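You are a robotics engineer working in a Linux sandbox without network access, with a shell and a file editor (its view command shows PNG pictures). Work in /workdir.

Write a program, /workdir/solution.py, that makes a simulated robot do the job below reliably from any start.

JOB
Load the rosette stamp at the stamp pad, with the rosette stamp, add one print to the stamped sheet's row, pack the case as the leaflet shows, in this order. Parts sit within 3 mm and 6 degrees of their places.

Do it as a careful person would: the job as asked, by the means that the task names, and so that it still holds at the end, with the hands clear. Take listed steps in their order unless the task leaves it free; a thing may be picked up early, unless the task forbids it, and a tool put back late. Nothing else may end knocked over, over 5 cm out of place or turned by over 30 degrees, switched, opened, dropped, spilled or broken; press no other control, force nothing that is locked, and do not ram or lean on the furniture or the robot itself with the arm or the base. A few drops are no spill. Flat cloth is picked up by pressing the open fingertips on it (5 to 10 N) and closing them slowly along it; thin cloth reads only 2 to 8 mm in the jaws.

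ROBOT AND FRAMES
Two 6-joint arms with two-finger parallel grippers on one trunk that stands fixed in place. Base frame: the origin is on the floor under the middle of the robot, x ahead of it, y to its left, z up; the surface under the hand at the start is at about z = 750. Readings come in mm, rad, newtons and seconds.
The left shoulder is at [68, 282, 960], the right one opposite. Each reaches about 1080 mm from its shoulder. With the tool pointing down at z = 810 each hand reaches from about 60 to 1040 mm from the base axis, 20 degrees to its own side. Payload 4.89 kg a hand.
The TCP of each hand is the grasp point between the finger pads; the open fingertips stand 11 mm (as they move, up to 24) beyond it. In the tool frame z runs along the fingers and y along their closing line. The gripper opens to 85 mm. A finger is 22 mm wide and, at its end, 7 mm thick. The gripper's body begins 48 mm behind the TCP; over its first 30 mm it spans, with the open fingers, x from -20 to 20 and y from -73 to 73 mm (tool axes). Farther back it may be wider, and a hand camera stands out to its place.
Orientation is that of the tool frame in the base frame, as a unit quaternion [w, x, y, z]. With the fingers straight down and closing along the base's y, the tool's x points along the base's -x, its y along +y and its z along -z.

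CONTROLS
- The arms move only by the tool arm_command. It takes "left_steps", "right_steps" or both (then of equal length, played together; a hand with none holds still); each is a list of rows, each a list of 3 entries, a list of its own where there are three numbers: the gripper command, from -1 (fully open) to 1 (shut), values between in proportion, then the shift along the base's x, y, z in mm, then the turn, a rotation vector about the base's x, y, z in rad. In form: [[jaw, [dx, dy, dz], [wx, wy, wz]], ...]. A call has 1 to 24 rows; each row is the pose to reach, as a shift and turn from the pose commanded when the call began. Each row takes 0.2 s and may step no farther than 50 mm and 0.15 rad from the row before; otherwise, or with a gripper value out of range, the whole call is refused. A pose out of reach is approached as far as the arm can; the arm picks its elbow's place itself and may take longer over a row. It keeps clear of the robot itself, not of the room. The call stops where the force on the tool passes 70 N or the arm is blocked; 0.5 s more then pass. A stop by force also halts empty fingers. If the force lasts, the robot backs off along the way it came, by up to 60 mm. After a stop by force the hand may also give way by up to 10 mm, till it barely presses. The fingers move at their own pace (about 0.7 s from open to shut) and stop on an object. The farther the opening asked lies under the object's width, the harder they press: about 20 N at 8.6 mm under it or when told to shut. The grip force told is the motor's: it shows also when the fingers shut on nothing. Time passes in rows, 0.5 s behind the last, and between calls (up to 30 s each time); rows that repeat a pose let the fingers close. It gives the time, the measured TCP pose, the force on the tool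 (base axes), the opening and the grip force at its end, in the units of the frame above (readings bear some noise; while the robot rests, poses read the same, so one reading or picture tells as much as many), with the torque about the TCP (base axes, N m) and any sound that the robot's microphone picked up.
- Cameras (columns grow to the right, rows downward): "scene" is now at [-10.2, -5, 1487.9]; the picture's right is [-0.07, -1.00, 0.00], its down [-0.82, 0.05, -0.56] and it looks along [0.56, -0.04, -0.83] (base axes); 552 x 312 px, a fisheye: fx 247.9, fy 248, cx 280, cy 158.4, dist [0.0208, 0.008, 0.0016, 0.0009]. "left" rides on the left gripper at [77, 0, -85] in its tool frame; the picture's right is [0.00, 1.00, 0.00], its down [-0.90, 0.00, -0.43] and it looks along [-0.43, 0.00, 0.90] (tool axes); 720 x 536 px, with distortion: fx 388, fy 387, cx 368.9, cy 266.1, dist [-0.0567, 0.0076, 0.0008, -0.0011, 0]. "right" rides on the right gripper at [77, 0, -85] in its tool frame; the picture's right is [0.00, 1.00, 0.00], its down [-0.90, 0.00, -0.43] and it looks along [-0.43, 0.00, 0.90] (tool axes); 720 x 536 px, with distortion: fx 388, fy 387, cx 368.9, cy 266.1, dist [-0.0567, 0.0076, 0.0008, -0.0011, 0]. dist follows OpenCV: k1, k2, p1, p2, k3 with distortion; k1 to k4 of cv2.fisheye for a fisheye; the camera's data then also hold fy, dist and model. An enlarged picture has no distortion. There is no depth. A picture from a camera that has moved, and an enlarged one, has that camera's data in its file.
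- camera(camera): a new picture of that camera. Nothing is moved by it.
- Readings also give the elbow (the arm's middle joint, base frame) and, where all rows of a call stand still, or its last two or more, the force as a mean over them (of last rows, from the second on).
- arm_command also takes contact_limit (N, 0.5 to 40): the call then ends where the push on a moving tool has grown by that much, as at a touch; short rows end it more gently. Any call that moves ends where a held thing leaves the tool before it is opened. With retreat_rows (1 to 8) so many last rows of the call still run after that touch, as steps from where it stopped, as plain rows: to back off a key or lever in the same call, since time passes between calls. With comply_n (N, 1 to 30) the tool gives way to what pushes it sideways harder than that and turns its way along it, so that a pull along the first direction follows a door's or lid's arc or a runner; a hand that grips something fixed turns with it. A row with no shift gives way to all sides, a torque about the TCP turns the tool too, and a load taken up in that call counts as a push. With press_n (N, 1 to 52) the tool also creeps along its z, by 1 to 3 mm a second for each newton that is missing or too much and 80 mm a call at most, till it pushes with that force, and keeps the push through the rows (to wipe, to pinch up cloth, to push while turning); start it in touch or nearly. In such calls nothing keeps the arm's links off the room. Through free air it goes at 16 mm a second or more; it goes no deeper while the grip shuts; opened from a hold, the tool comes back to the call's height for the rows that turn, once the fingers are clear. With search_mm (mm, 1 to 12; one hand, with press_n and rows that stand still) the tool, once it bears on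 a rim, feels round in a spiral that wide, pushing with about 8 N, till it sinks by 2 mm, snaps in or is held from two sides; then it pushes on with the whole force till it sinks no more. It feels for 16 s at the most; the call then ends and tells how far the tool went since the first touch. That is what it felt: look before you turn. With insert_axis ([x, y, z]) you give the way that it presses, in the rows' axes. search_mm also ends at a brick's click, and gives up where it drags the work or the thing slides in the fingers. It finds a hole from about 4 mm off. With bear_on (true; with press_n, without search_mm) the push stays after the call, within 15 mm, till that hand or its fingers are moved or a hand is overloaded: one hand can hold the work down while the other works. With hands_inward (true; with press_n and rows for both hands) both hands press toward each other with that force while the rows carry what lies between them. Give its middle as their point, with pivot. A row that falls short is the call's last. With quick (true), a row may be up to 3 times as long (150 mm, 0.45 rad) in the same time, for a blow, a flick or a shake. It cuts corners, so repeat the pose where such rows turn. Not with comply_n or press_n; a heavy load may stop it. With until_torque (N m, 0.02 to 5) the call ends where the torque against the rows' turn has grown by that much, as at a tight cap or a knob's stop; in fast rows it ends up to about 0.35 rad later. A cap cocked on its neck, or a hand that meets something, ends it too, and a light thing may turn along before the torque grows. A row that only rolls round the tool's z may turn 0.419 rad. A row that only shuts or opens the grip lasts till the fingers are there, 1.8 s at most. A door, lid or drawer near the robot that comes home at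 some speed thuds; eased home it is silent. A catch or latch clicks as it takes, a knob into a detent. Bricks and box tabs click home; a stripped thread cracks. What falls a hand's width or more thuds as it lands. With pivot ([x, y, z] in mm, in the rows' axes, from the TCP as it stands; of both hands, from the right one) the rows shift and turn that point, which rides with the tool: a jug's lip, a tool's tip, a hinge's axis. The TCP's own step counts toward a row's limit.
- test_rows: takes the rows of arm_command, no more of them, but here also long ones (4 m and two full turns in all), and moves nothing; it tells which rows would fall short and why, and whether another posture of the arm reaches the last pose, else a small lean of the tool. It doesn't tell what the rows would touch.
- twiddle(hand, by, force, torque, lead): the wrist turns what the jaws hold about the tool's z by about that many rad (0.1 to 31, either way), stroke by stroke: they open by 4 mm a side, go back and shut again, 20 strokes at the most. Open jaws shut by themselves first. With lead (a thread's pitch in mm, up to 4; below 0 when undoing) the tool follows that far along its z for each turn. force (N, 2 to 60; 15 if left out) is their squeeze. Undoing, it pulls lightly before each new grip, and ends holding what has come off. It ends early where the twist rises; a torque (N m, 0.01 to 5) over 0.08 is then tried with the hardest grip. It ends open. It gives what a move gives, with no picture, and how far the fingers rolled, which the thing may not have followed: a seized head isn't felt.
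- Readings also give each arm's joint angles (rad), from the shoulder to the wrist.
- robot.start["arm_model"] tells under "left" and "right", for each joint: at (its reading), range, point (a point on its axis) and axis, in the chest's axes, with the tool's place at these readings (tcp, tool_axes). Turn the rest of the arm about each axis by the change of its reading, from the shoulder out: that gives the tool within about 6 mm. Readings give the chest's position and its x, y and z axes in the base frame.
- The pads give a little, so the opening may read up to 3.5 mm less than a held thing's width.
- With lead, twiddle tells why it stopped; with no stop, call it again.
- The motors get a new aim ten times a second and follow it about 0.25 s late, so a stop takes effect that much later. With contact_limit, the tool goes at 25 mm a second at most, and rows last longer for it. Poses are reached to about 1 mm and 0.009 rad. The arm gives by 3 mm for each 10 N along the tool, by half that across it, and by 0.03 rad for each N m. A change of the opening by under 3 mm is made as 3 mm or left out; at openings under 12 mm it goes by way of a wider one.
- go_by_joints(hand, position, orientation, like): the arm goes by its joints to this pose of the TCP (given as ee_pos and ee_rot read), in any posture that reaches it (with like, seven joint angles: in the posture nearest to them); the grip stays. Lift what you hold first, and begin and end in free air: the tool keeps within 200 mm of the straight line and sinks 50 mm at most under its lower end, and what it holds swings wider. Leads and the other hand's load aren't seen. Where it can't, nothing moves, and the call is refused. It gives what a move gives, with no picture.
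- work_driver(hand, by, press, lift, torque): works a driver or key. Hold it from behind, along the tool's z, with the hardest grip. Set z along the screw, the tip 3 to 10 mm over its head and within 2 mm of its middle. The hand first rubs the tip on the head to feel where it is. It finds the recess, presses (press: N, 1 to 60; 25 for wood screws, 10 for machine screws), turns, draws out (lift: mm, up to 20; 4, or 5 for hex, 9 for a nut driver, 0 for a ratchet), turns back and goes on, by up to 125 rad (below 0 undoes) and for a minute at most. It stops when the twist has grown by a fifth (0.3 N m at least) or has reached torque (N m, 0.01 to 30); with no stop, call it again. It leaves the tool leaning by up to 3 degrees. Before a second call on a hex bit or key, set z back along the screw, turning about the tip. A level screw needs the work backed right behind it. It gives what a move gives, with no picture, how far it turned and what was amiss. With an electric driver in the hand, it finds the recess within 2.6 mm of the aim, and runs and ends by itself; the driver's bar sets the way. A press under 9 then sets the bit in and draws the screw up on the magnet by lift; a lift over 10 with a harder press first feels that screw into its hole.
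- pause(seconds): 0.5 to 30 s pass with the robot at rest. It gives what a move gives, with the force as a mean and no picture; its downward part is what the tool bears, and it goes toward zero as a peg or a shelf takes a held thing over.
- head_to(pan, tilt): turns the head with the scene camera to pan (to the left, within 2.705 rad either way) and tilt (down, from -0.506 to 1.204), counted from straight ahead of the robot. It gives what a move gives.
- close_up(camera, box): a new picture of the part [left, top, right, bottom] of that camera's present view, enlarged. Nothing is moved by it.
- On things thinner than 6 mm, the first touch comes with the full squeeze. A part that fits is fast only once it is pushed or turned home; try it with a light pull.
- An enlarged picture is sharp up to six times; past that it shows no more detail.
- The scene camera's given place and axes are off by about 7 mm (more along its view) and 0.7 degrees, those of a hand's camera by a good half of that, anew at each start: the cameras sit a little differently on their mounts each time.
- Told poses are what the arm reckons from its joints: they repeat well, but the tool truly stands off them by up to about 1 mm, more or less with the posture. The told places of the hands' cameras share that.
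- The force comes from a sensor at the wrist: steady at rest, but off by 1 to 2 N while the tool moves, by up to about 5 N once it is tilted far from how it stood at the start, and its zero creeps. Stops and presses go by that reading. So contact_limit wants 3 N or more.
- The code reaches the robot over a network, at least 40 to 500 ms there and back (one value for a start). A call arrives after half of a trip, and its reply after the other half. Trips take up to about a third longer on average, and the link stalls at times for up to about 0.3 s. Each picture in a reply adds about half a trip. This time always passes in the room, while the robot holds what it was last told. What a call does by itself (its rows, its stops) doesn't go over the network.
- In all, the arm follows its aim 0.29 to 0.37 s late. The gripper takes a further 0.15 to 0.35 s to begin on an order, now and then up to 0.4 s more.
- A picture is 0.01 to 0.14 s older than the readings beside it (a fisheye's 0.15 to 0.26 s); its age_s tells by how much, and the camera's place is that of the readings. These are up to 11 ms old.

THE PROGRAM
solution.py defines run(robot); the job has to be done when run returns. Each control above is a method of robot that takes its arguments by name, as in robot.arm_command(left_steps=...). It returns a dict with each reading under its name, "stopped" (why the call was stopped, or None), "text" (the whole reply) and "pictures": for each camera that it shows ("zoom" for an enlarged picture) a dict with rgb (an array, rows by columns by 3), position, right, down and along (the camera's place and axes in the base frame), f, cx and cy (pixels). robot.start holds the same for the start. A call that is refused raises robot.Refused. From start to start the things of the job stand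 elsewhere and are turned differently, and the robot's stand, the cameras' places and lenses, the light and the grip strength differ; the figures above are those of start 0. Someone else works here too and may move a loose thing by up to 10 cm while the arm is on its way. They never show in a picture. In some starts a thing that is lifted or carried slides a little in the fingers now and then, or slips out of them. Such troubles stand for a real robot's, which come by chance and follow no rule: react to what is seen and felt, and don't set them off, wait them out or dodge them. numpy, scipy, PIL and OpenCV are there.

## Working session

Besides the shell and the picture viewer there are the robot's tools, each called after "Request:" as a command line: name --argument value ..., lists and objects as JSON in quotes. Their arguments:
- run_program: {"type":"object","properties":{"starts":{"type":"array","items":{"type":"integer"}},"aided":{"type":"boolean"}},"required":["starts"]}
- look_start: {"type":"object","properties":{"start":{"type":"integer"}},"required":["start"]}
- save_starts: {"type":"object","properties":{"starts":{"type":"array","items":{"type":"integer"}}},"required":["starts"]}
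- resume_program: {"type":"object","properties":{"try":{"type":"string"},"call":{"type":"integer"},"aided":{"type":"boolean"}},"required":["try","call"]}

Start 0 reads:
time: 0.0
left_ee_pos: [679.3, 319.4, 1067.6]
left_ee_rot: [0.0, 0.0, 1.0, 0.0]
left_ft_force: [0.0, 0.0, 0.0]
left_moment: [0.0, 0.0, 0.0]
left_opening: 85.0
left_gripper_force: 0.1
left_joint angles: [-0.054, 0.298, 0.0, 1.417, 1.716, 1.571, -0.054]
left_elbow: [185.1, 420.1, 1366.0]
right_ee_pos: [625.9, -372.0, 1053.5]
right_ee_rot: [0.001, 0.0, 1.0, -0.002]
right_ft_force: [0.0, 0.0, 0.0]
right_moment: [0.0, 0.0, 0.0]
right_opening: 85.0
right_gripper_force: 0.1
right_joint angles: [-0.152, 0.162, 0.0, 1.625, 1.789, 1.573, -0.152]
right_elbow: [128.9, -424.1, 1378.9]
chest position: [0.0, -0.1, 960.1]
chest axes: [[1.0, -0.0002, 0.0], [0.0002, 1.0, 0.0], [0.0, 0.0, 1.0]]
head pan, tilt: [-0.066, 0.974]
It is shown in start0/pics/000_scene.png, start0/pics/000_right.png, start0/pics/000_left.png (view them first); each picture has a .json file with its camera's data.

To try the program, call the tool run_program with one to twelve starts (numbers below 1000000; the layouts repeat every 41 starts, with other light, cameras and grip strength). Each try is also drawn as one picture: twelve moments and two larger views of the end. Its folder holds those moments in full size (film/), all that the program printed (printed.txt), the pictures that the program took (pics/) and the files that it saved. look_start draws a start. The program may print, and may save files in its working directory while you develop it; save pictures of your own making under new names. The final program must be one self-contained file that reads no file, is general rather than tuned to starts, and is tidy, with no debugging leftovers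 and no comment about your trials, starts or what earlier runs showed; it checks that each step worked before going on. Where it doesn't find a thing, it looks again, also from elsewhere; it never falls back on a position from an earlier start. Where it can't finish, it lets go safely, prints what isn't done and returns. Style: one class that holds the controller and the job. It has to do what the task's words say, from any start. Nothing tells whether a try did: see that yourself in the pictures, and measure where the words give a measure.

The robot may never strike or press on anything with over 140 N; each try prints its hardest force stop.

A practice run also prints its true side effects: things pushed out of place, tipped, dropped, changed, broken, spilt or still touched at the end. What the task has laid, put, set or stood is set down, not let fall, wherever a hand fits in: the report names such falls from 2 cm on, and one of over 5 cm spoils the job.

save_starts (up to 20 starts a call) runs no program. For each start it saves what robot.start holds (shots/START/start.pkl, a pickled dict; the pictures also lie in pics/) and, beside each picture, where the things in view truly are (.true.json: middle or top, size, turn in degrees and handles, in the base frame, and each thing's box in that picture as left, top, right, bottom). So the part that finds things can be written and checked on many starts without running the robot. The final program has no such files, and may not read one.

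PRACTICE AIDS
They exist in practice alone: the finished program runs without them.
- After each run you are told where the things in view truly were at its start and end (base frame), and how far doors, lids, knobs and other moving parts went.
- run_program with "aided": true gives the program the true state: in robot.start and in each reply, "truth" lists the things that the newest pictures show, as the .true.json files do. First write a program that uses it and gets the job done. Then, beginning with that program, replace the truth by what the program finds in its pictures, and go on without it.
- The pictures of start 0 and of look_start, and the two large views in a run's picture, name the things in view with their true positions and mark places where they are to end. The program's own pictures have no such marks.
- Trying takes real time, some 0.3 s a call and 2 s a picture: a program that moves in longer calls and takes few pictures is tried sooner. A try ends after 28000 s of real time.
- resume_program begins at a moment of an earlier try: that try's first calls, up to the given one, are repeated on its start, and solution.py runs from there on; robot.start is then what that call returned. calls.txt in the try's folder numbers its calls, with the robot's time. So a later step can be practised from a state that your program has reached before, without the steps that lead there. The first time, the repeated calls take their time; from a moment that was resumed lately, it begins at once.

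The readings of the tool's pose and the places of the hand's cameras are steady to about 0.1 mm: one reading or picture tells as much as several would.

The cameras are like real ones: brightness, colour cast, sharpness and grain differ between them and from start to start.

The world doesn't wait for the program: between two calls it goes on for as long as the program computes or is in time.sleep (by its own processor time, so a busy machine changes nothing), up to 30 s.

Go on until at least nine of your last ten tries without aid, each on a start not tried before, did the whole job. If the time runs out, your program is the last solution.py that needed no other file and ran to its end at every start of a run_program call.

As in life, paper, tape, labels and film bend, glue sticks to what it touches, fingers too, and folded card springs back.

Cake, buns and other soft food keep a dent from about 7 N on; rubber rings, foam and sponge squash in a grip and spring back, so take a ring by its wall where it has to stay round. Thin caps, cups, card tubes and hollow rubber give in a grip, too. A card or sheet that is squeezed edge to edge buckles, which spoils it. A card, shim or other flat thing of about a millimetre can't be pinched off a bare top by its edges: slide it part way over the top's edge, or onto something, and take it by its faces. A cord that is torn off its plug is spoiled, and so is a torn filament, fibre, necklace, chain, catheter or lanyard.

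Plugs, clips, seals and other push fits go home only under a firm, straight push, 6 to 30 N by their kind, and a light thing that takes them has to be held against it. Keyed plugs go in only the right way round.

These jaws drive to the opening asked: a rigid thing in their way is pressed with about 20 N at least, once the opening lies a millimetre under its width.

```bash
cd /workdir; ls -laR . | head -50; cat start0/pics/*.json; nproc; free -g; python3 -c "import cv2, numpy, scipy; print(cv2.__version__, numpy.__version__, scipy.__version__)"
```

```text
.:
total 16
drwxr-xr-x  4 agent agent 4096 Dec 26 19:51 .
drwxr-xr-x 22 root  root  4096 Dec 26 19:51 ..
drwxr-xr-x  2 agent agent 4096 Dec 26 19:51 pics
drwxr-xr-x  3 agent agent 4096 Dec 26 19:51 start0

./pics:
total 8
drwxr-xr-x 2 agent agent 4096 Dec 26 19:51 .
drwxr-xr-x 4 agent agent 4096 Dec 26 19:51 ..

./start0:
total 12
drwxr-xr-x 3 agent agent 4096 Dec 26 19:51 .
drwxr-xr-x 4 agent agent 4096 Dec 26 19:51 ..
drwxr-xr-x 2 agent agent 4096 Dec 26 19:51 pics

./start0/pics:
total 1208
drwxr-xr-x 2 agent agent   4096 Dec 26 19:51 .
drwxr-xr-x 3 agent agent   4096 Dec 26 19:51 ..
-rw-r--r-- 1 agent agent    272 Jan  1  1970 000_left.json
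-rw-r--r-- 1 agent agent 425578 Jan  1  1970 000_left.png
-rw-r--r-- 1 agent agent    274 Jan  1  1970 000_right.json
-rw-r--r-- 1 agent agent 556124 Jan  1  1970 000_right.png
-rw-r--r-- 1 agent agent    267 Jan  1  1970 000_scene.json
-rw-r--r-- 1 agent agent 230623 Jan  1  1970 000_scene.png
{"position": [603.6, 319.4, 1152.5], "right": [-0.0009, 1.0, 0.0001], "down": [0.9023, 0.0008, 0.4311], "along": [0.4311, 0.0006, -0.9023], "f": 388.0, "cx": 368.9, "cy": 266.1, "fy": 387.0, "dist": [-0.0567, 0.0076, 0.0008, -0.0011, 0], "model": "radial", "age_s": 0.036}{"position": [548.9, -372.1, 1138.0], "right": [-0.0001, 1.0, -0.0022], "down": [0.9021, 0.0011, 0.4315], "along": [0.4315, -0.0019, -0.9021], "f": 388.0, "cx": 368.9, "cy": 266.1, "fy": 387.0, "dist": [-0.0567, 0.0076, 0.0008, -0.0011, 0], "model": "radial", "age_s": 0.03}{"position": [-10.2, -5.0, 1487.9], "right": [-0.0663, -0.9978, 0.0], "down": [-0.825, 0.0548, -0.5624], "along": [0.5612, -0.0373, -0.8269], "f": 247.9, "cx": 280.0, "cy": 158.4, "fy": 248.0, "dist": [0.0208, 0.008, 0.0016, 0.0009], "model": "fisheye", "age_s": 0.2}2
               total        used        free      shared  buff/cache   available
Mem:               3           0           3           0           0           3
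Swap:              0           0           0
4.12.0 2.3.5 1.16.1
```

View /workdir/start0/pics/000_scene.png

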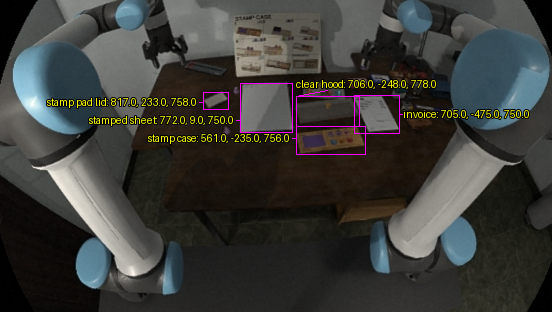

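View /workdir/start0/pics/000_right.png

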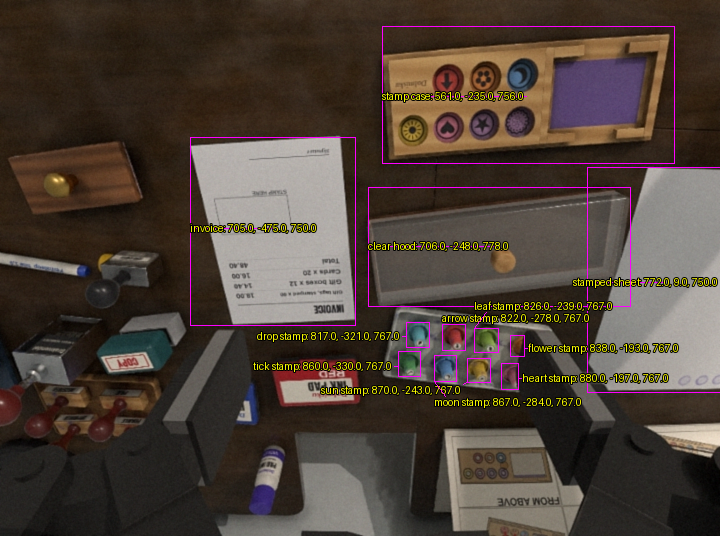

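View /workdir/start0/pics/000_left.png

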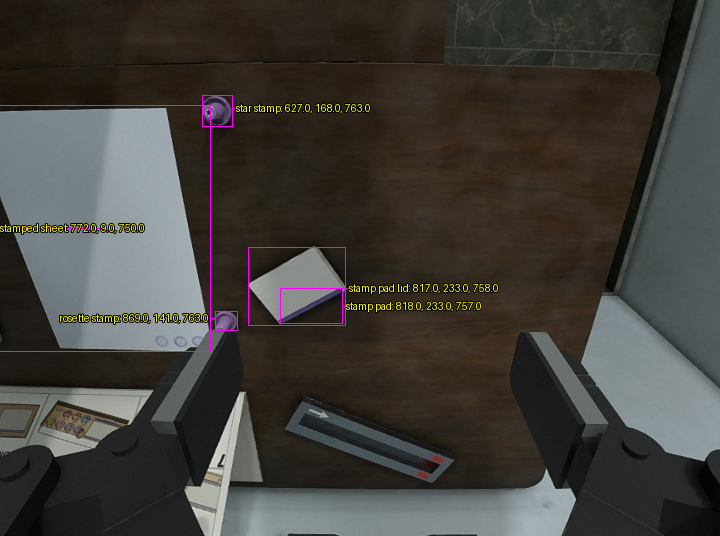

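Request:
save_starts --starts '[0,1,2,3,4,5,6,7,8,9,10,11,12,13,14,15,16,17,18,19]'

```text
shots/0: start.pkl, pics/000_scene.true.json, pics/000_right.true.json, pics/000_left.true.json
shots/1: start.pkl, pics/000_scene.true.json, pics/000_right.true.json, pics/000_left.true.json
shots/2: start.pkl, pics/000_scene.true.json, pics/000_right.true.json, pics/000_left.true.json
shots/3: start.pkl, pics/000_scene.true.json, pics/000_right.true.json, pics/000_left.true.json
shots/4: start.pkl, pics/000_scene.true.json, pics/000_right.true.json, pics/000_left.true.json
shots/5: start.pkl, pics/000_scene.true.json, pics/000_right.true.json, pics/000_left.true.json
shots/6: start.pkl, pics/000_scene.true.json, pics/000_right.true.json, pics/000_left.true.json
shots/7: start.pkl, pics/000_scene.true.json, pics/000_right.true.json, pics/000_left.true.json
shots/8: start.pkl, pics/000_scene.true.json, pics/000_right.true.json, pics/000_left.true.json
shots/9: start.pkl, pics/000_scene.true.json, pics/000_right.true.json, pics/000_left.true.json
shots/10: start.pkl, pics/000_scene.true.json, pics/000_right.true.json, pics/000_left.true.json
shots/11: start.pkl, pics/000_scene.true.json, pics/000_right.true.json, pics/000_left.true.json
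shots/12: start.pkl, pics/000_scene.true.json, pics/000_right.true.json, pics/000_left.true.json
shots/13: start.pkl, pics/000_scene.true.json, pics/000_right.true.json, pics/000_left.true.json
shots/14: start.pkl, pics/000_scene.true.json, pics/000_right.true.json, pics/000_left.true.json
shots/15: start.pkl, pics/000_scene.true.json, pics/000_right.true.json, pics/000_left.true.json
shots/16: start.pkl, pics/000_scene.true.json, pics/000_right.true.json, pics/000_left.true.json
shots/17: start.pkl, pics/000_scene.true.json, pics/000_right.true.json, pics/000_left.true.json
shots/18: start.pkl, pics/000_scene.true.json, pics/000_right.true.json, pics/000_left.true.json
shots/19: start.pkl, pics/000_scene.true.json, pics/000_right.true.json, pics/000_left.true.json
```

Request:
look_start --start 1

```text
time: 0.0
left_ee_pos: [540.3, 150.1, 1030.8]
left_ee_rot: [0.0, 0.0, 1.0, 0.0]
left_ft_force: [0.0, 0.0, 0.0]
left_moment: [0.0, 0.0, 0.0]
left_opening: 85.1
left_gripper_force: 0.1
left_joint angles: [0.265, 0.134, 0.0, 1.716, 1.852, 1.571, 0.265]
left_elbow: [112.9, 398.0, 1380.9]
right_ee_pos: [669.0, -323.4, 1042.2]
right_ee_rot: [-0.001, -0.001, 1.0, 0.0]
right_ft_force: [0.0, 0.0, 0.0]
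right_moment: [0.0, 0.0, 0.0]
right_opening: 85.1
right_gripper_force: 0.0
right_joint angles: [-0.061, 0.284, 0.0, 1.501, 1.784, 1.571, -0.063]
right_elbow: [179.2, -420.1, 1368.0]
chest position: [0.0, 0.0, 960.1]
chest axes: [[1.0, -0.0002, 0.0], [0.0002, 1.0, 0.0], [0.0, 0.0, 1.0]]
head pan, tilt: [-0.063, 0.799]
pictures: runs/002_start1/pics/000_scene.png, runs/002_start1/pics/000_right.png, runs/002_start1/pics/000_left.png
```

Request:
save_starts --starts '[20,21,22,23,24,25,26,27,28,29,30,31,32,33,34,35,36,37,38,39]'

```text
shots/20: start.pkl, pics/000_scene.true.json, pics/000_right.true.json, pics/000_left.true.json
shots/21: start.pkl, pics/000_scene.true.json, pics/000_right.true.json, pics/000_left.true.json
shots/22: start.pkl, pics/000_scene.true.json, pics/000_right.true.json, pics/000_left.true.json
shots/23: start.pkl, pics/000_scene.true.json, pics/000_right.true.json, pics/000_left.true.json
shots/24: start.pkl, pics/000_scene.true.json, pics/000_right.true.json, pics/000_left.true.json
shots/25: start.pkl, pics/000_scene.true.json, pics/000_right.true.json, pics/000_left.true.json
shots/26: start.pkl, pics/000_scene.true.json, pics/000_right.true.json, pics/000_left.true.json
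shots/27: start.pkl, pics/000_scene.true.json, pics/000_right.true.json, pics/000_left.true.json
shots/28: start.pkl, pics/000_scene.true.json, pics/000_right.true.json, pics/000_left.true.json
shots/29: start.pkl, pics/000_scene.true.json, pics/000_right.true.json, pics/000_left.true.json
shots/30: start.pkl, pics/000_scene.true.json, pics/000_right.true.json, pics/000_left.true.json
shots/31: start.pkl, pics/000_scene.true.json, pics/000_right.true.json, pics/000_left.true.json
shots/32: start.pkl, pics/000_scene.true.json, pics/000_right.true.json, pics/000_left.true.json
shots/33: start.pkl, pics/000_scene.true.json, pics/000_right.true.json, pics/000_left.true.json
shots/34: start.pkl, pics/000_scene.true.json, pics/000_right.true.json, pics/000_left.true.json
shots/35: start.pkl, pics/000_scene.true.json, pics/000_right.true.json, pics/000_left.true.json
shots/36: start.pkl, pics/000_scene.true.json, pics/000_right.true.json, pics/000_left.true.json
shots/37: start.pkl, pics/000_scene.true.json, pics/000_right.true.json, pics/000_left.true.json
shots/38: start.pkl, pics/000_scene.true.json, pics/000_right.true.json, pics/000_left.true.json
shots/39: start.pkl, pics/000_scene.true.json, pics/000_right.true.json, pics/000_left.true.json
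```

```bash
cd /workdir; ls shots/0 shots/0/pics; cat shots/0/pics/*.true.json; python3 -c "
import pickle
d=pickle.load(open('shots/0/start.pkl','rb'))
for k,v in d.items():
    if k=='pictures':
        for c,p in v.items(): print(c,{a:(b if a!='rgb' else b.shape) for a,b in p.items()})
    else: print(k,repr(v))
"
```

```text
shots/0:
pics
start.pkl

shots/0/pics:
000_left.json
000_left.png
000_left.true.json
000_right.json
000_right.png
000_right.true.json
000_scene.json
000_scene.png
000_scene.true.json
{"time_s": 0.0, "things": [{"name": "rosette stamp", "centre": [869.0, 141.0, 763.0], "size": [27.0, 27.0, 27.0], "yaw": -109.0, "tilt": 0, "foot_top_z": [750.0, 777.0], "box": [215, 311, 237, 330]}, {"name": "stamp pad", "centre": [818.0, 233.0, 757.0], "size": [86.0, 60.0, 14.0], "yaw": -59.0, "tilt": 0, "foot_top_z": [750.0, 764.0], "box": [280, 288, 342, 323]}, {"name": "stamped sheet", "centre": [772.0, 9.0, 750.0], "corners": [[920.0, -96.0, 750.0], [921.0, 114.0, 750.0], [624.0, 115.0, 750.0], [623.0, -95.0, 750.0]], "top_z": 750.0, "own_corners": [[624.0, 115.0, 750.0], [623.0, -95.0, 750.0], [920.0, -96.0, 750.0], [921.0, 114.0, 750.0]], "lies_open": 1.0, "box": [-10, 105, 210, 351]}, {"name": "stamp case", "centre": [561.0, -235.0, 756.0], "size": [256.0, 92.0, 13.0], "yaw": -85.0, "tilt": 0, "foot_top_z": [750.0, 763.0]}, {"name": "stamp pad lid", "centre": [817.0, 233.0, 758.0], "size": [92.0, 63.0, 13.0], "yaw": -59.0, "tilt": 0, "foot_top_z": [752.0, 765.0], "box": [248, 247, 345, 325]}, {"name": "star stamp", "centre": [627.0, 168.0, 763.0], "size": [27.0, 27.0, 27.0], "yaw": -60.0, "tilt": 0, "foot_top_z": [750.0, 777.0], "box": [202, 95, 232, 126]}, {"name": "heart stamp", "centre": [880.0, -197.0, 767.0], "size": [27.0, 27.0, 27.0], "yaw": -70.0,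 "tilt": 0, "foot_top_z": [754.0, 781.0]}, {"name": "sun stamp", "centre": [870.0, -243.0, 767.0], "size": [27.0, 27.0, 27.0], "yaw": -106.0, "tilt": 0, "foot_top_z": [754.0, 781.0]}, {"name": "moon stamp", "centre": [867.0, -284.0, 767.0], "size": [27.0, 27.0, 27.0], "yaw": -77.0, "tilt": 0, "foot_top_z": [754.0, 781.0]}, {"name": "flower stamp", "centre": [838.0, -193.0, 767.0], "size": [27.0, 27.0, 27.0], "yaw": -70.0, "tilt": 0, "foot_top_z": [754.0, 781.0]}, {"name": "arrow stamp", "centre": [822.0, -278.0, 767.0], "size": [27.0, 27.0, 27.0], "yaw": -87.0, "tilt": 0, "foot_top_z": [754.0, 781.0]}, {"name": "clear hood", "centre": [706.0, -248.0, 778.0], "size": [254.0, 90.0, 56.0], "yaw": -82.0, "tilt": 0, "foot_top_z": [750.0, 806.0]}, {"name": "invoice", "centre": [705.0, -475.0, 750.0], "corners": [[814.0, -544.0, 750.0], [806.0, -396.0, 750.0], [596.0, -407.0, 750.0], [604.0, -555.0, 750.0]], "top_z": 750.0, "own_corners": [[596.0, -407.0, 750.0], [604.0, -555.0, 750.0], [814.0, -544.0, 750.0], [806.0, -396.0, 750.0]], "lies_open": 1.0}, {"name": "drop stamp", "centre": [817.0, -321.0, 767.0], "size": [27.0, 27.0, 27.0], "yaw": -121.0, "tilt": 0, "foot_top_z": [754.0, 781.0]}, {"name": "tick stamp", "centre": [860.0, -330.0, 767.0], "size": [27.0, 27.0, 27.0], "yaw": -100.0, "tilt": 0, "foot_top_z": [754.0, 781.0]}, {"name": "leaf stamp", "centre": [826.0, -239.0, 767.0], "size": [27.0, 27.0, 27.0], "yaw": -73.0, "tilt": 0, "foot_top_z": [754.0, 781.0]}]}{"time_s": 0.0, "things": [{"name": "rosette stamp", "centre": [869.0, 141.0, 763.0], "size": [27.0, 27.0, 27.0], "yaw": -109.0, "tilt": 0, "foot_top_z": [750.0, 777.0]}, {"name": "stamp pad", "centre": [818.0, 233.0, 757.0], "size": [86.0, 60.0, 14.0], "yaw": -59.0, "tilt": 0, "foot_top_z": [750.0, 764.0]}, {"name":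 "stamped sheet", "centre": [772.0, 9.0, 750.0], "corners": [[920.0, -96.0, 750.0], [921.0, 114.0, 750.0], [624.0, 115.0, 750.0], [623.0, -95.0, 750.0]], "top_z": 750.0, "own_corners": [[624.0, 115.0, 750.0], [623.0, -95.0, 750.0], [920.0, -96.0, 750.0], [921.0, 114.0, 750.0]], "lies_open": 1.0, "box": [587, 167, 744, 392]}, {"name": "stamp case", "centre": [561.0, -235.0, 756.0], "size": [256.0, 92.0, 13.0], "yaw": -85.0, "tilt": 0, "foot_top_z": [750.0, 763.0], "box": [382, 26, 674, 163]}, {"name": "stamp pad lid", "centre": [817.0, 233.0, 758.0], "size": [92.0, 63.0, 13.0], "yaw": -59.0, "tilt": 0, "foot_top_z": [752.0, 765.0]}, {"name": "star stamp", "centre": [627.0, 168.0, 763.0], "size": [27.0, 27.0, 27.0], "yaw": -60.0, "tilt": 0, "foot_top_z": [750.0, 777.0]}, {"name": "heart stamp", "centre": [880.0, -197.0, 767.0], "size": [27.0, 27.0, 27.0], "yaw": -70.0, "tilt": 0, "foot_top_z": [754.0, 781.0], "box": [501, 363, 518, 389]}, {"name": "sun stamp", "centre": [870.0, -243.0, 767.0], "size": [27.0, 27.0, 27.0], "yaw": -106.0, "tilt": 0, "foot_top_z": [754.0, 781.0], "box": [467, 358, 490, 382]}, {"name": "moon stamp", "centre": [867.0, -284.0, 767.0], "size": [27.0, 27.0, 27.0], "yaw": -77.0, "tilt": 0, "foot_top_z": [754.0, 781.0], "box": [434, 355, 456, 381]}, {"name": "flower stamp", "centre": [838.0, -193.0, 767.0], "size": [27.0, 27.0, 27.0], "yaw": -70.0, "tilt": 0, "foot_top_z": [754.0, 781.0], "box": [510, 335, 524, 356]}, {"name": "arrow stamp", "centre": [822.0, -278.0, 767.0], "size": [27.0, 27.0, 27.0], "yaw": -87.0, "tilt": 0, "foot_top_z": [754.0, 781.0], "box": [442, 324, 465, 350]}, {"name": "clear hood", "centre": [706.0, -248.0, 778.0], "size": [254.0, 90.0, 56.0], "yaw": -82.0, "tilt": 0, "foot_top_z": [750.0, 806.0], "box": [368, 187, 630, 306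]}, {"name": "invoice", "centre": [705.0, -475.0, 750.0], "corners": [[814.0, -544.0, 750.0], [806.0, -396.0, 750.0], [596.0, -407.0, 750.0], [604.0, -555.0, 750.0]], "top_z": 750.0, "own_corners": [[596.0, -407.0, 750.0], [604.0, -555.0, 750.0], [814.0, -544.0, 750.0], [806.0, -396.0, 750.0]], "lies_open": 1.0, "box": [190, 137, 355, 325]}, {"name": "drop stamp", "centre": [817.0, -321.0, 767.0], "size": [27.0, 27.0, 27.0], "yaw": -121.0, "tilt": 0, "foot_top_z": [754.0, 781.0], "box": [406, 322, 429, 347]}, {"name": "tick stamp", "centre": [860.0, -330.0, 767.0], "size": [27.0, 27.0, 27.0], "yaw": -100.0, "tilt": 0, "foot_top_z": [754.0, 781.0], "box": [398, 351, 420, 376]}, {"name": "leaf stamp", "centre": [826.0, -239.0, 767.0], "size": [27.0, 27.0, 27.0], "yaw": -73.0, "tilt": 0, "foot_top_z": [754.0, 781.0], "box": [474, 328, 498, 352]}]}{"time_s": 0.0, "things": [{"name": "rosette stamp", "centre": [869.0, 141.0, 763.0], "size": [27.0, 27.0, 27.0], "yaw": -109.0, "tilt": 0, "foot_top_z": [750.0, 777.0]}, {"name": "stamp pad", "centre": [818.0, 233.0, 757.0], "size": [86.0, 60.0, 14.0], "yaw": -59.0, "tilt": 0, "foot_top_z": [750.0, 764.0]}, {"name": "stamped sheet", "centre": [772.0, 9.0, 750.0], "corners": [[920.0, -96.0, 750.0], [921.0, 114.0, 750.0], [624.0, 115.0, 750.0], [623.0, -95.0, 750.0]], "top_z": 750.0, "own_corners": [[624.0, 115.0, 750.0], [623.0, -95.0, 750.0], [920.0, -96.0, 750.0], [921.0, 114.0, 750.0]], "lies_open": 1.0, "box": [240, 83, 292, 132]}, {"name": "stamp case", "centre": [561.0, -235.0, 756.0], "size": [256.0, 92.0, 13.0], "yaw": -85.0, "tilt": 0, "foot_top_z": [750.0, 763.0], "box": [296, 126, 365, 154]}, {"name": "stamp pad lid", "centre": [817.0, 233.0, 758.0], "size": [92.0, 63.0, 13.0], "yaw": -59.0, "tilt": 0, "foot_top_z": [752.0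, 765.0], "box": [203, 92, 228, 109]}, {"name": "star stamp", "centre": [627.0, 168.0, 763.0], "size": [27.0, 27.0, 27.0], "yaw": -60.0, "tilt": 0, "foot_top_z": [750.0, 777.0]}, {"name": "heart stamp", "centre": [880.0, -197.0, 767.0], "size": [27.0, 27.0, 27.0], "yaw": -70.0, "tilt": 0, "foot_top_z": [754.0, 781.0]}, {"name": "sun stamp", "centre": [870.0, -243.0, 767.0], "size": [27.0, 27.0, 27.0], "yaw": -106.0, "tilt": 0, "foot_top_z": [754.0, 781.0]}, {"name": "moon stamp", "centre": [867.0, -284.0, 767.0], "size": [27.0, 27.0, 27.0], "yaw": -77.0, "tilt": 0, "foot_top_z": [754.0, 781.0]}, {"name": "flower stamp", "centre": [838.0, -193.0, 767.0], "size": [27.0, 27.0, 27.0], "yaw": -70.0, "tilt": 0, "foot_top_z": [754.0, 781.0]}, {"name": "arrow stamp", "centre": [822.0, -278.0, 767.0], "size": [27.0, 27.0, 27.0], "yaw": -87.0, "tilt": 0, "foot_top_z": [754.0, 781.0]}, {"name": "clear hood", "centre": [706.0, -248.0, 778.0], "size": [254.0, 90.0, 56.0], "yaw": -82.0, "tilt": 0, "foot_top_z": [750.0, 806.0], "box": [296, 96, 359, 126]}, {"name": "invoice", "centre": [705.0, -475.0, 750.0], "corners": [[814.0, -544.0, 750.0], [806.0, -396.0, 750.0], [596.0, -407.0, 750.0], [604.0, -555.0, 750.0]], "top_z": 750.0, "own_corners": [[596.0, -407.0, 750.0], [604.0, -555.0, 750.0], [814.0, -544.0, 750.0], [806.0, -396.0, 750.0]], "lies_open": 1.0, "box": [354, 95, 399, 133]}, {"name": "drop stamp", "centre": [817.0, -321.0, 767.0], "size": [27.0, 27.0, 27.0], "yaw": -121.0, "tilt": 0, "foot_top_z": [754.0, 781.0]}, {"name": "tick stamp", "centre": [860.0, -330.0, 767.0], "size": [27.0, 27.0, 27.0], "yaw": -100.0, "tilt": 0, "foot_top_z": [754.0, 781.0]}, {"name": "leaf stamp", "centre": [826.0, -239.0, 767.0], "size": [27.0, 27.0, 27.0], "yaw": -73.0, "tilt": 0, "foot_top_z":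 [754.0, 781.0]}]}stopped None
text 'time: 0.0\nleft_ee_pos: [679.3, 319.4, 1067.6]\nleft_ee_rot: [0.0, 0.0, 1.0, 0.0]\nleft_ft_force: [0.0, 0.0, 0.0]\nleft_moment: [0.0, 0.0, 0.0]\nleft_opening: 85.0\nleft_gripper_force: 0.1\nleft_joint angles: [-0.054, 0.298, 0.0, 1.417, 1.716, 1.571, -0.054]\nleft_elbow: [185.1, 420.1, 1366.0]\nright_ee_pos: [625.9, -372.0, 1053.5]\nright_ee_rot: [0.001, 0.0, 1.0, -0.002]\nright_ft_force: [0.0, 0.0, 0.0]\nright_moment: [0.0, 0.0, 0.0]\nright_opening: 85.0\nright_gripper_force: 0.1\nright_joint angles: [-0.152, 0.162, 0.0, 1.625, 1.789, 1.573, -0.152]\nright_elbow: [128.9, -424.1, 1378.9]\nchest position: [0.0, -0.1, 960.1]\nchest axes: [[1.0, -0.0002, 0.0], [0.0002, 1.0, 0.0], [0.0, 0.0, 1.0]]\nhead pan, tilt: [-0.066, 0.974]'
time 0.0
left_ee_pos [679.3, 319.4, 1067.6]
left_ee_rot [0.0, 0.0, 1.0, 0.0]
left_ft_force [0.0, 0.0, 0.0]
left_moment [0.0, 0.0, 0.0]
left_opening 85.0
left_gripper_force 0.1
left_joint angles [-0.054, 0.298, 0.0, 1.417, 1.716, 1.571, -0.054]
left_elbow [185.1, 420.1, 1366.0]
right_ee_pos [625.9, -372.0, 1053.5]
right_ee_rot [0.001, 0.0, 1.0, -0.002]
right_ft_force [0.0, 0.0, 0.0]
right_moment [0.0, 0.0, 0.0]
right_opening 85.0
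right_gripper_force 0.1
right_joint angles [-0.152, 0.162, 0.0, 1.625, 1.789, 1.573, -0.152]
right_elbow [128.9, -424.1, 1378.9]
chest position [0.0, -0.1, 960.1]
chest axes [[1.0, -0.0002, 0.0], [0.0002, 1.0, 0.0], [0.0, 0.0, 1.0]]
head pan, tilt [-0.066, 0.974]
scene {'position': array([ -10.2,   -5. , 1487.9]), 'right': array([-0.0663, -0.9978,  0.    ]), 'down': array([-0.825 ,  0.0548, -0.5624]), 'along': array([ 0.5612, -0.0373, -0.8269]), 'f': 247.9, 'cx': 280.0, 'cy': 158.4, 'fy': 248.0, 'dist': array([0.0208, 0.008 , 0.0016, 0.0009]), 'model': 'fisheye', 'age_s': 0.2, 'rgb': (312, 552, 3)}
right {'position': array([ 548.9, -372.1, 1138. ]), 'right': array([-1.0e-04,  1.0e+00, -2.2e-03]), 'down': array([0.9021, 0.0011, 0.4315]), 'along': array([ 0.4315, -0.0019, -0.9021]), 'f': 388.0, 'cx': 368.9, 'cy': 266.1, 'fy': 387.0, 'dist': array([-0.0567,  0.0076,  0.0008, -0.0011,  0.    ]), 'model': 'radial', 'age_s': 0.03, 'rgb': (536, 720, 3)}
left {'position': array([ 603.6,  319.4, 1152.5]), 'right': array([-9.e-04,  1.e+00,  1.e-04]), 'down': array([9.023e-01, 8.000e-04, 4.311e-01]), 'along': array([ 4.311e-01,  6.000e-04, -9.023e-01]), 'f': 388.0, 'cx': 368.9, 'cy': 266.1, 'fy': 387.0, 'dist': array([-0.0567,  0.0076,  0.0008, -0.0011,  0.    ]), 'model': 'radial', 'age_s': 0.036, 'rgb': (536, 720, 3)}
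arm_model {'left': {'at': [-0.05463, 0.29828, 0.0, 1.41738, 1.71618, 1.57062, -0.05411], 'range': [[-2.96706, 2.96706], [-1.65806, 1.95477], [0.0, 0.0], [0.03491, 2.86234], [-1.15192, 4.76475], [-2.96706, 2.96706], [-3.05433, 3.05433]], 'point': [[60.0, 420.0, 0.0], [67.5, 282.2, 0.0], [67.5, 282.2, 0.0], [185.1, 419.8, 406.2], [572.4, 441.0, 349.7], [579.3, 314.2, 349.7], [679.3, 319.7, 249.8]], 'axis': [[0.0, 0.0, -1.0], [-0.0547, 0.9985, 0.0], [0.0, 0.0, 0.0], [-0.0547, 0.9985, 0.0], [0.0547, -0.9985, 0.0], [0.9985, 0.0547, 0.0007], [-0.0007, 0.0001, 1.0]], 'slides': [False, False, False, False, False, False, False], 'tcp': [679.4, 319.7, 107.7], 'tool_axes': [[-1.0, -0.0006, -0.0007], [-0.0006, 1.0, -0.0001], [0.0007, -0.0001, -1.0]]}, 'right': {'at': [-0.15219, 0.16249, 0.0, 1.62455, 1.78914, 1.57341, -0.15202], 'range': [[-2.96706, 2.96706], [-1.65806, 1.95477], [0.0, 0.0], [0.03491, 2.86234], [-1.15192, 4.76475], [-2.96706, 2.96706], [-3.05433, 3.05433]], 'point': [[60.0, -420.0, 0.0], [80.9, -283.6, 0.0], [80.9, -283.6, 0.0], [129.1, -423.5, 419.4], [507.5, -481.6, 335.3], [526.7, -356.0, 335.3], [625.8, -371.5, 235.5]], 'axis': [[0.0, 0.0, 1.0], [0.1516, 0.9884, 0.0], [0.0, 0.0, 0.0], [0.1516, 0.9884, 0.0], [-0.1516, -0.9884, 0.0], [-0.9884, 0.1516, -0.002], [0.0016, -0.0028, -1.0]], 'slides': [False, False, False, False, False, False, False], 'tcp': [626.0, -371.9, 93.4], 'tool_axes': [[-1.0, 0.0001, -0.0016], [0.0002, 1.0, -0.0028], [0.0016, -0.0028, -1.0]]}}
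```

View /workdir/runs/002_start1/pics/000_scene.png

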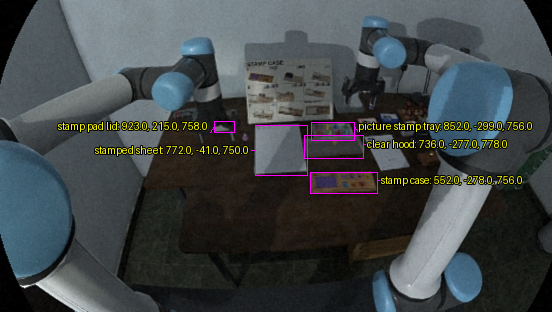

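View /workdir/runs/002_start1/pics/000_right.png

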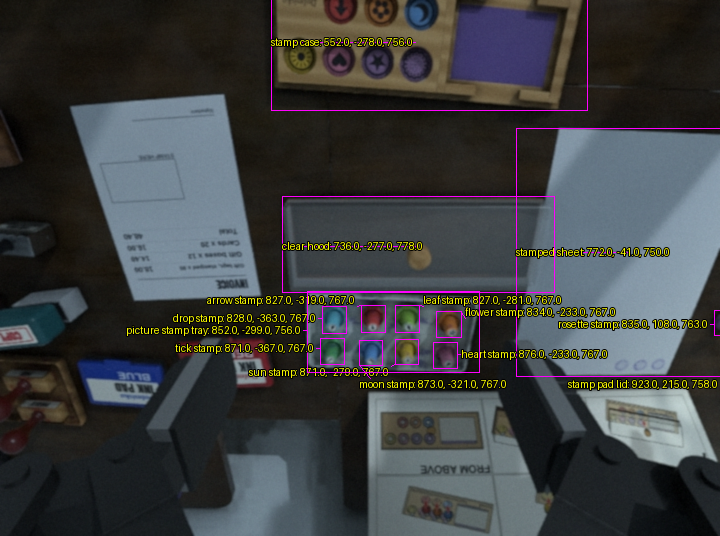

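View /workdir/runs/002_start1/pics/000_left.png

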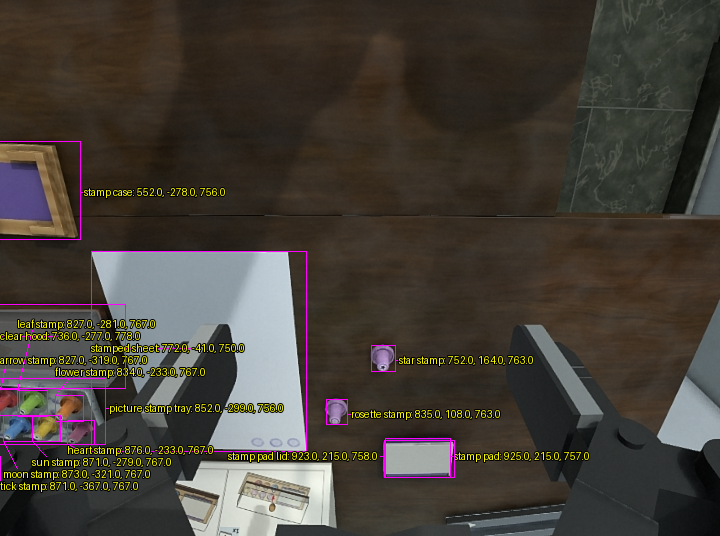

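Request:
save_starts --starts '[40,41,42,43]'

```text
shots/40: start.pkl, pics/000_scene.true.json, pics/000_right.true.json, pics/000_left.true.json
shots/41: start.pkl, pics/000_scene.true.json, pics/000_right.true.json, pics/000_left.true.json
shots/42: start.pkl, pics/000_scene.true.json, pics/000_right.true.json, pics/000_left.true.json
shots/43: start.pkl, pics/000_scene.true.json, pics/000_right.true.json, pics/000_left.true.json
```

```bash
cd /workdir; mkdir -p tools; cat > tools/tab.py <<'E'
import json,glob,collections,numpy as np
T={}
for s in range(44):
    d={}
    for f in glob.glob(f'shots/{s}/pics/*.true.json'):
        for t in json.load(open(f))['things']: d[t['name']]=t
    T[s]=d
names=collections.Counter(n for d in T.values() for n in d)
print(names)
for s,d in T.items():
    print(s,' | '.join(f"{n.replace(' stamp','').replace('stamp ','')}:{d[n]['centre'][0]:.0f},{d[n]['centre'][1]:.0f},{d[n]['centre'][2]:.0f},{d[n].get('yaw','')}" for n in ['rosette stamp','star stamp','stamp pad','stamped sheet','stamp case','clear hood','picture stamp tray'] if n in d))
for n in names:
    print(n, set(tuple(d[n].get('size',())) for d in T.values() if n in d))
E
python3 tools/tab.py
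```

```text
Counter({'rosette stamp': 44, 'stamped sheet': 44, 'stamp case': 44, 'stamp pad lid': 44, 'star stamp': 44, 'sun stamp': 44, 'moon stamp': 44, 'flower stamp': 44, 'arrow stamp': 44, 'clear hood': 44, 'heart stamp': 43, 'stamp pad': 42, 'drop stamp': 42, 'leaf stamp': 42, 'invoice': 34, 'picture stamp tray': 29, 'tick stamp': 20, 'phrase stamp': 2, 'rocker blotter': 1, 'seal press lever': 1, 'seal press die': 1, 'phrase stamp wheel': 1})
0 rosette:869,141,763,-109.0 | star:627,168,763,-60.0 | pad:818,233,757,-59.0 | stamped sheet:772,9,750, | case:561,-235,756,-85.0 | clear hood:706,-248,778,-82.0
1 rosette:835,108,763,-130.0 | star:752,164,763,61.0 | pad:925,215,757,-89.0 | stamped sheet:772,-41,750, | case:552,-278,756,-93.0 | clear hood:736,-277,778,-89.0 | picture tray:852,-299,756,-92.0
2 rosette:846,258,763,-105.0 | star:690,266,763,90.0 | pad:718,374,757,-26.0 | stamped sheet:722,109,750, | case:516,-160,756,-86.0 | clear hood:663,-157,778,-86.0 | picture tray:805,-125,756,-90.0
3 rosette:964,96,763,-119.0 | star:715,178,763,-159.0 | pad:887,194,757,-64.0 | stamped sheet:822,-41,750, | case:614,-314,756,-73.0 | clear hood:774,-290,778,-90.0
4 rosette:828,293,763,-148.0 | star:627,243,763,140.0 | pad:774,418,757,-56.0 | stamped sheet:722,109,750, | case:548,-129,756,-92.0 | clear hood:693,-127,778,-90.0
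5 rosette:826,183,763,-93.0 | star:652,221,763,103.0 | pad:856,296,757,-29.0 | stamped sheet:722,59,750, | case:563,-219,756,-91.0 | clear hood:679,-181,778,-92.0 | picture tray:800,-190,756,-94.0
6 rosette:799,270,763,-120.0 | star:624,306,763,-90.0 | pad:845,359,757,-79.0 | stamped sheet:722,109,750, | case:498,-143,756,-83.0 | clear hood:680,-152,778,-83.0 | picture tray:805,-125,756,-90.0
7 rosette:863,46,763,-100.0 | star:718,94,763,-141.0 | pad:839,141,757,-41.0 | stamped sheet:722,-90,750, | case:514,-356,756,-114.0 | clear hood:684,-358,778,-88.0
8 rosette:931,107,763,-140.0 | star:800,131,763,100.0 | stamped sheet:822,-41,750, | case:640,-300,756,-103.0 | clear hood:785,-279,778,-92.0 | picture tray:905,-275,756,-90.0
9 rosette:884,212,763,-128.0 | star:700,194,763,73.0 | pad:816,305,757,-57.0 | stamped sheet:822,9,750, | case:646,-260,756,-96.0 | clear hood:783,-245,778,-88.0
10 rosette:854,97,763,-129.0 | star:747,91,763,-51.0 | pad:834,232,757,-91.0 | stamped sheet:722,-41,750, | case:517,-308,756,-101.0 | clear hood:666,-309,778,-99.0
11 rosette:910,147,763,-136.0 | star:751,146,763,-153.0 | pad:908,247,757,-58.0 | stamped sheet:822,9,750, | case:616,-248,756,-81.0 | clear hood:769,-234,778,-86.0 | picture tray:905,-225,756,-90.0
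12 rosette:830,216,763,-116.0 | star:604,216,763,-41.0 | pad:755,344,757,-83.0 | stamped sheet:722,59,750, | case:526,-214,756,-91.0 | clear hood:641,-197,778,-89.0 | picture tray:800,-159,756,-96.0
13 rosette:857,194,763,-102.0 | star:710,195,763,-61.0 | pad:796,317,757,-55.0 | stamped sheet:722,59,750, | case:501,-215,756,-92.0 | clear hood:645,-205,778,-80.0
14 rosette:861,200,763,-113.0 | star:798,235,763,3.0 | pad:808,352,757,-52.0 | stamped sheet:722,59,750, | case:500,-210,756,-85.0 | clear hood:660,-187,778,-107.0 | picture tray:805,-175,756,-90.0
15 rosette:860,106,763,-120.0 | star:705,76,763,-122.0 | pad:818,196,757,-40.0 | stamped sheet:772,-91,750, | case:559,-371,756,-93.0 | clear hood:695,-346,778,-99.0 | picture tray:854,-316,756,-86.0
16 rosette:869,103,763,-138.0 | star:789,102,763,-132.0 | stamped sheet:772,-41,750, | case:586,-282,756,-88.0 | clear hood:724,-298,778,-88.0 | picture tray:856,-285,756,-90.0
17 rosette:909,263,763,-116.0 | star:786,247,763,-164.0 | pad:883,400,757,-60.0 | stamped sheet:822,109,750, | case:602,-152,756,-79.0 | clear hood:781,-130,778,-92.0
18 rosette:911,178,763,-109.0 | star:723,224,763,-58.0 | pad:795,246,757,-88.0 | stamped sheet:772,9,750, | case:593,-261,756,-91.0 | clear hood:710,-255,778,-87.0 | picture tray:842,-250,756,-97.0
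19 rosette:790,52,763,12.0 | star:564,89,763,36.0 | pad:827,166,757,-89.0 | stamped sheet:672,-90,750, | case:448,-338,756,-105.0 | clear hood:613,-354,778,-92.0
20 rosette:876,44,763,-129.0 | star:788,97,763,-26.0 | pad:830,191,757,-65.0 | stamped sheet:772,-90,750, | case:615,-337,756,-92.0 | clear hood:732,-332,778,-91.0 | picture tray:847,-346,756,-89.0
21 rosette:850,273,763,-140.0 | star:689,237,763,156.0 | pad:961,317,757,-41.0 | stamped sheet:822,59,750, | case:599,-191,756,-105.0 | clear hood:771,-201,778,-86.0 | picture tray:896,-191,756,-88.0
22 rosette:960,215,763,-49.0 | star:753,238,763,-166.0 | pad:823,352,757,-63.0 | stamped sheet:822,59,750, | case:638,-201,756,-98.0 | clear hood:785,-212,778,-93.0
23 rosette:875,140,763,-143.0 | star:759,93,763,-31.0 | pad:779,210,757,-81.0 | stamped sheet:772,-41,750, | case:600,-310,756,92.0 | clear hood:726,-295,778,-86.0
24 rosette:957,142,763,-134.0 | star:799,162,763,-26.0 | pad:879,303,757,-58.0 | stamped sheet:822,9,750, | case:632,-240,756,-90.0 | clear hood:789,-237,778,-89.0 | picture tray:905,-225,756,-90.0
25 rosette:888,147,763,106.0 | star:722,152,763,-51.0 | pad:773,253,757,-37.0 | stamped sheet:772,9,750, | case:577,-237,756,-86.0 | clear hood:710,-229,778,-90.0 | picture tray:855,-224,756,-88.0
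26 rosette:869,205,763,-112.0 | star:737,225,763,-52.0 | pad:812,333,757,-67.0 | stamped sheet:822,9,750, | case:658,-249,756,-94.0 | clear hood:774,-246,778,-89.0 | picture tray:898,-261,756,-92.0
27 rosette:907,99,763,-127.0 | star:738,109,763,123.0 | pad:782,247,757,-64.0 | stamped sheet:772,-41,750, | case:598,-292,756,-90.0 | clear hood:720,-291,778,-88.0
28 rosette:887,267,763,-121.0 | star:627,253,763,-22.0 | pad:806,396,757,-98.0 | stamped sheet:772,109,750, | case:553,-148,756,-97.0 | clear hood:698,-150,778,-101.0 | picture tray:841,-139,756,-94.0
29 rosette:826,106,763,-144.0 | star:914,50,763,-133.0 | pad:815,217,757,-66.0 | stamped sheet:822,-91,750, | case:648,-346,756,-91.0 | clear hood:792,-344,778,-90.0 | picture tray:905,-325,756,-90.0
30 rosette:874,88,763,-118.0 | star:791,91,763,-80.0 | pad:812,180,757,-85.0 | stamped sheet:772,-91,750, | case:558,-347,756,-64.0 | clear hood:730,-338,778,-95.0 | picture tray:859,-302,756,-90.0
31 rosette:676,139,763,-101.0 | star:618,114,763,-71.0 | pad:762,176,757,-82.0 | stamped sheet:672,-90,750, | case:445,-333,756,49.0 | clear hood:627,-348,778,-90.0 | picture tray:751,-363,756,-86.0
32 rosette:878,166,763,-114.0 | star:757,176,763,81.0 | pad:853,256,757,-86.0 | stamped sheet:772,9,750, | case:585,-237,756,-82.0 | clear hood:725,-237,778,96.0
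33 rosette:901,196,763,-138.0 | star:778,226,763,-122.0 | pad:851,365,757,-96.0 | stamped sheet:822,60,750, | case:636,-200,756,-103.0 | clear hood:784,-193,778,-95.0
34 rosette:784,228,763,-111.0 | star:589,278,763,29.0 | pad:712,364,757,-43.0 | stamped sheet:672,59,750, | case:475,-205,756,-98.0 | clear hood:619,-184,778,-88.0 | picture tray:743,-195,756,-91.0
35 rosette:756,204,763,-113.0 | star:616,228,763,-170.0 | pad:801,298,757,-48.0 | stamped sheet:722,59,750, | case:520,-211,756,-69.0 | clear hood:673,-188,778,-89.0 | picture tray:800,-164,756,-83.0
36 rosette:841,268,763,-112.0 | star:783,239,763,172.0 | pad:818,407,757,-75.0 | stamped sheet:772,109,750, | case:596,-133,756,-95.0 | clear hood:720,-147,778,-89.0 | picture tray:844,-137,756,-83.0
37 rosette:754,264,763,87.0 | star:630,311,763,26.0 | pad:758,379,757,-72.0 | stamped sheet:672,110,750, | case:447,-151,756,128.0 | clear hood:627,-148,778,-90.0 | picture tray:755,-153,756,-86.0
38 rosette:813,262,763,-122.0 | star:866,243,763,-175.0 | pad:917,355,757,-93.0 | stamped sheet:772,109,750, | case:603,-154,756,-82.0 | clear hood:733,-163,778,-88.0 | picture tray:855,-125,756,-90.0
39 rosette:876,221,763,-106.0 | star:787,240,763,-77.0 | pad:879,315,757,-30.0 | stamped sheet:822,9,750, | case:616,-261,756,-94.0 | clear hood:792,-253,778,-91.0 | picture tray:907,-219,756,-91.0
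40 rosette:900,259,763,-154.0 | star:784,288,763,-167.0 | pad:885,377,757,-75.0 | stamped sheet:772,109,750, | case:546,-118,756,78.0 | clear hood:695,-148,778,-90.0
41 rosette:869,141,763,-109.0 | star:627,168,763,-60.0 | pad:818,233,757,-59.0 | stamped sheet:772,10,750, | case:561,-235,756,-85.0 | clear hood:706,-248,778,-82.0 | picture tray:848,-260,756,-99.0
42 rosette:835,108,763,-130.0 | star:752,165,763,61.0 | pad:925,215,757,-89.0 | stamped sheet:772,-40,750, | case:552,-278,756,-93.0 | clear hood:736,-277,778,-89.0 | picture tray:852,-299,756,-92.0
43 rosette:846,258,763,-105.0 | star:690,266,763,90.0 | pad:718,374,757,-26.0 | stamped sheet:722,109,750, | case:516,-160,756,-86.0 | clear hood:663,-157,778,-86.0 | picture tray:805,-125,756,-90.0
rosette stamp {(27.0, 27.0, 27.0)}
stamp pad {(86.0, 60.0, 14.0)}
stamped sheet {()}
stamp case {(256.0, 92.0, 13.0)}
stamp pad lid {(92.0, 63.0, 13.0)}
star stamp {(27.0, 27.0, 27.0)}
heart stamp {(27.0, 27.0, 27.0)}
sun stamp {(27.0, 27.0, 27.0)}
moon stamp {(27.0, 27.0, 27.0)}
flower stamp {(27.0, 27.0, 27.0)}
arrow stamp {(27.0, 27.0, 27.0)}
clear hood {(254.0, 90.0, 56.0)}
invoice {()}
drop stamp {(27.0, 27.0, 27.0)}
tick stamp {(27.0, 27.0, 27.0)}
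leaf stamp {(27.0, 27.0, 27.0)}
picture stamp tray {(190.0, 100.0, 12.0)}
phrase stamp {(49.0, 28.0, 82.0)}
rocker blotter {(116.0, 58.0, 56.0)}
seal press lever {()}
seal press die {()}
phrase stamp wheel {()}
```

```bash
cd /workdir; cat > solution.py <<'E'
import numpy as np
from scipy.spatial.transform import Rotation as Ro
from PIL import Image
def run(robot):
    st=robot.start
    def save(r,n):
        for k,p in r['pictures'].items():
            print(n,k,p['rgb'].shape,{a:b for a,b in p.items() if a!='rgb'})
    r=robot.close_up(camera='scene',box=[228,5,330,80]); save(r,'a'); print(r['text'])
    r=robot.close_up(camera='scene',box=[232,8,280,44]); save(r,'a')
    r=robot.close_up(camera='scene',box=[278,8,326,44]); save(r,'a')
    r=robot.close_up(camera='scene',box=[232,42,280,78]); save(r,'a')
    r=robot.close_up(camera='scene',box=[278,42,326,78]); save(r,'a')
    # left hand looks at the leaflet
    R=Ro.from_rotvec([0,-0.6,0])*Ro.from_quat([0,1,0,0])
    q=R.as_quat(); 
    r=robot.go_by_joints(hand='left',position=[800,20,1000],orientation=[q[3],q[0],q[1],q[2]]); print(r['text'])
    r=robot.camera(camera='left'); save(r,'b'); print(r['text'])
    r=robot.arm_command(left_steps=[[-1,[0,0,-40],[0,0,0]],[-1,[0,0,-80],[0,0,0]],[-1,[0,0,-120],[0,0,0]]]); save(r,'c'); print(r['text'])
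    print(r.keys())
E
```

```text
(no output)
```

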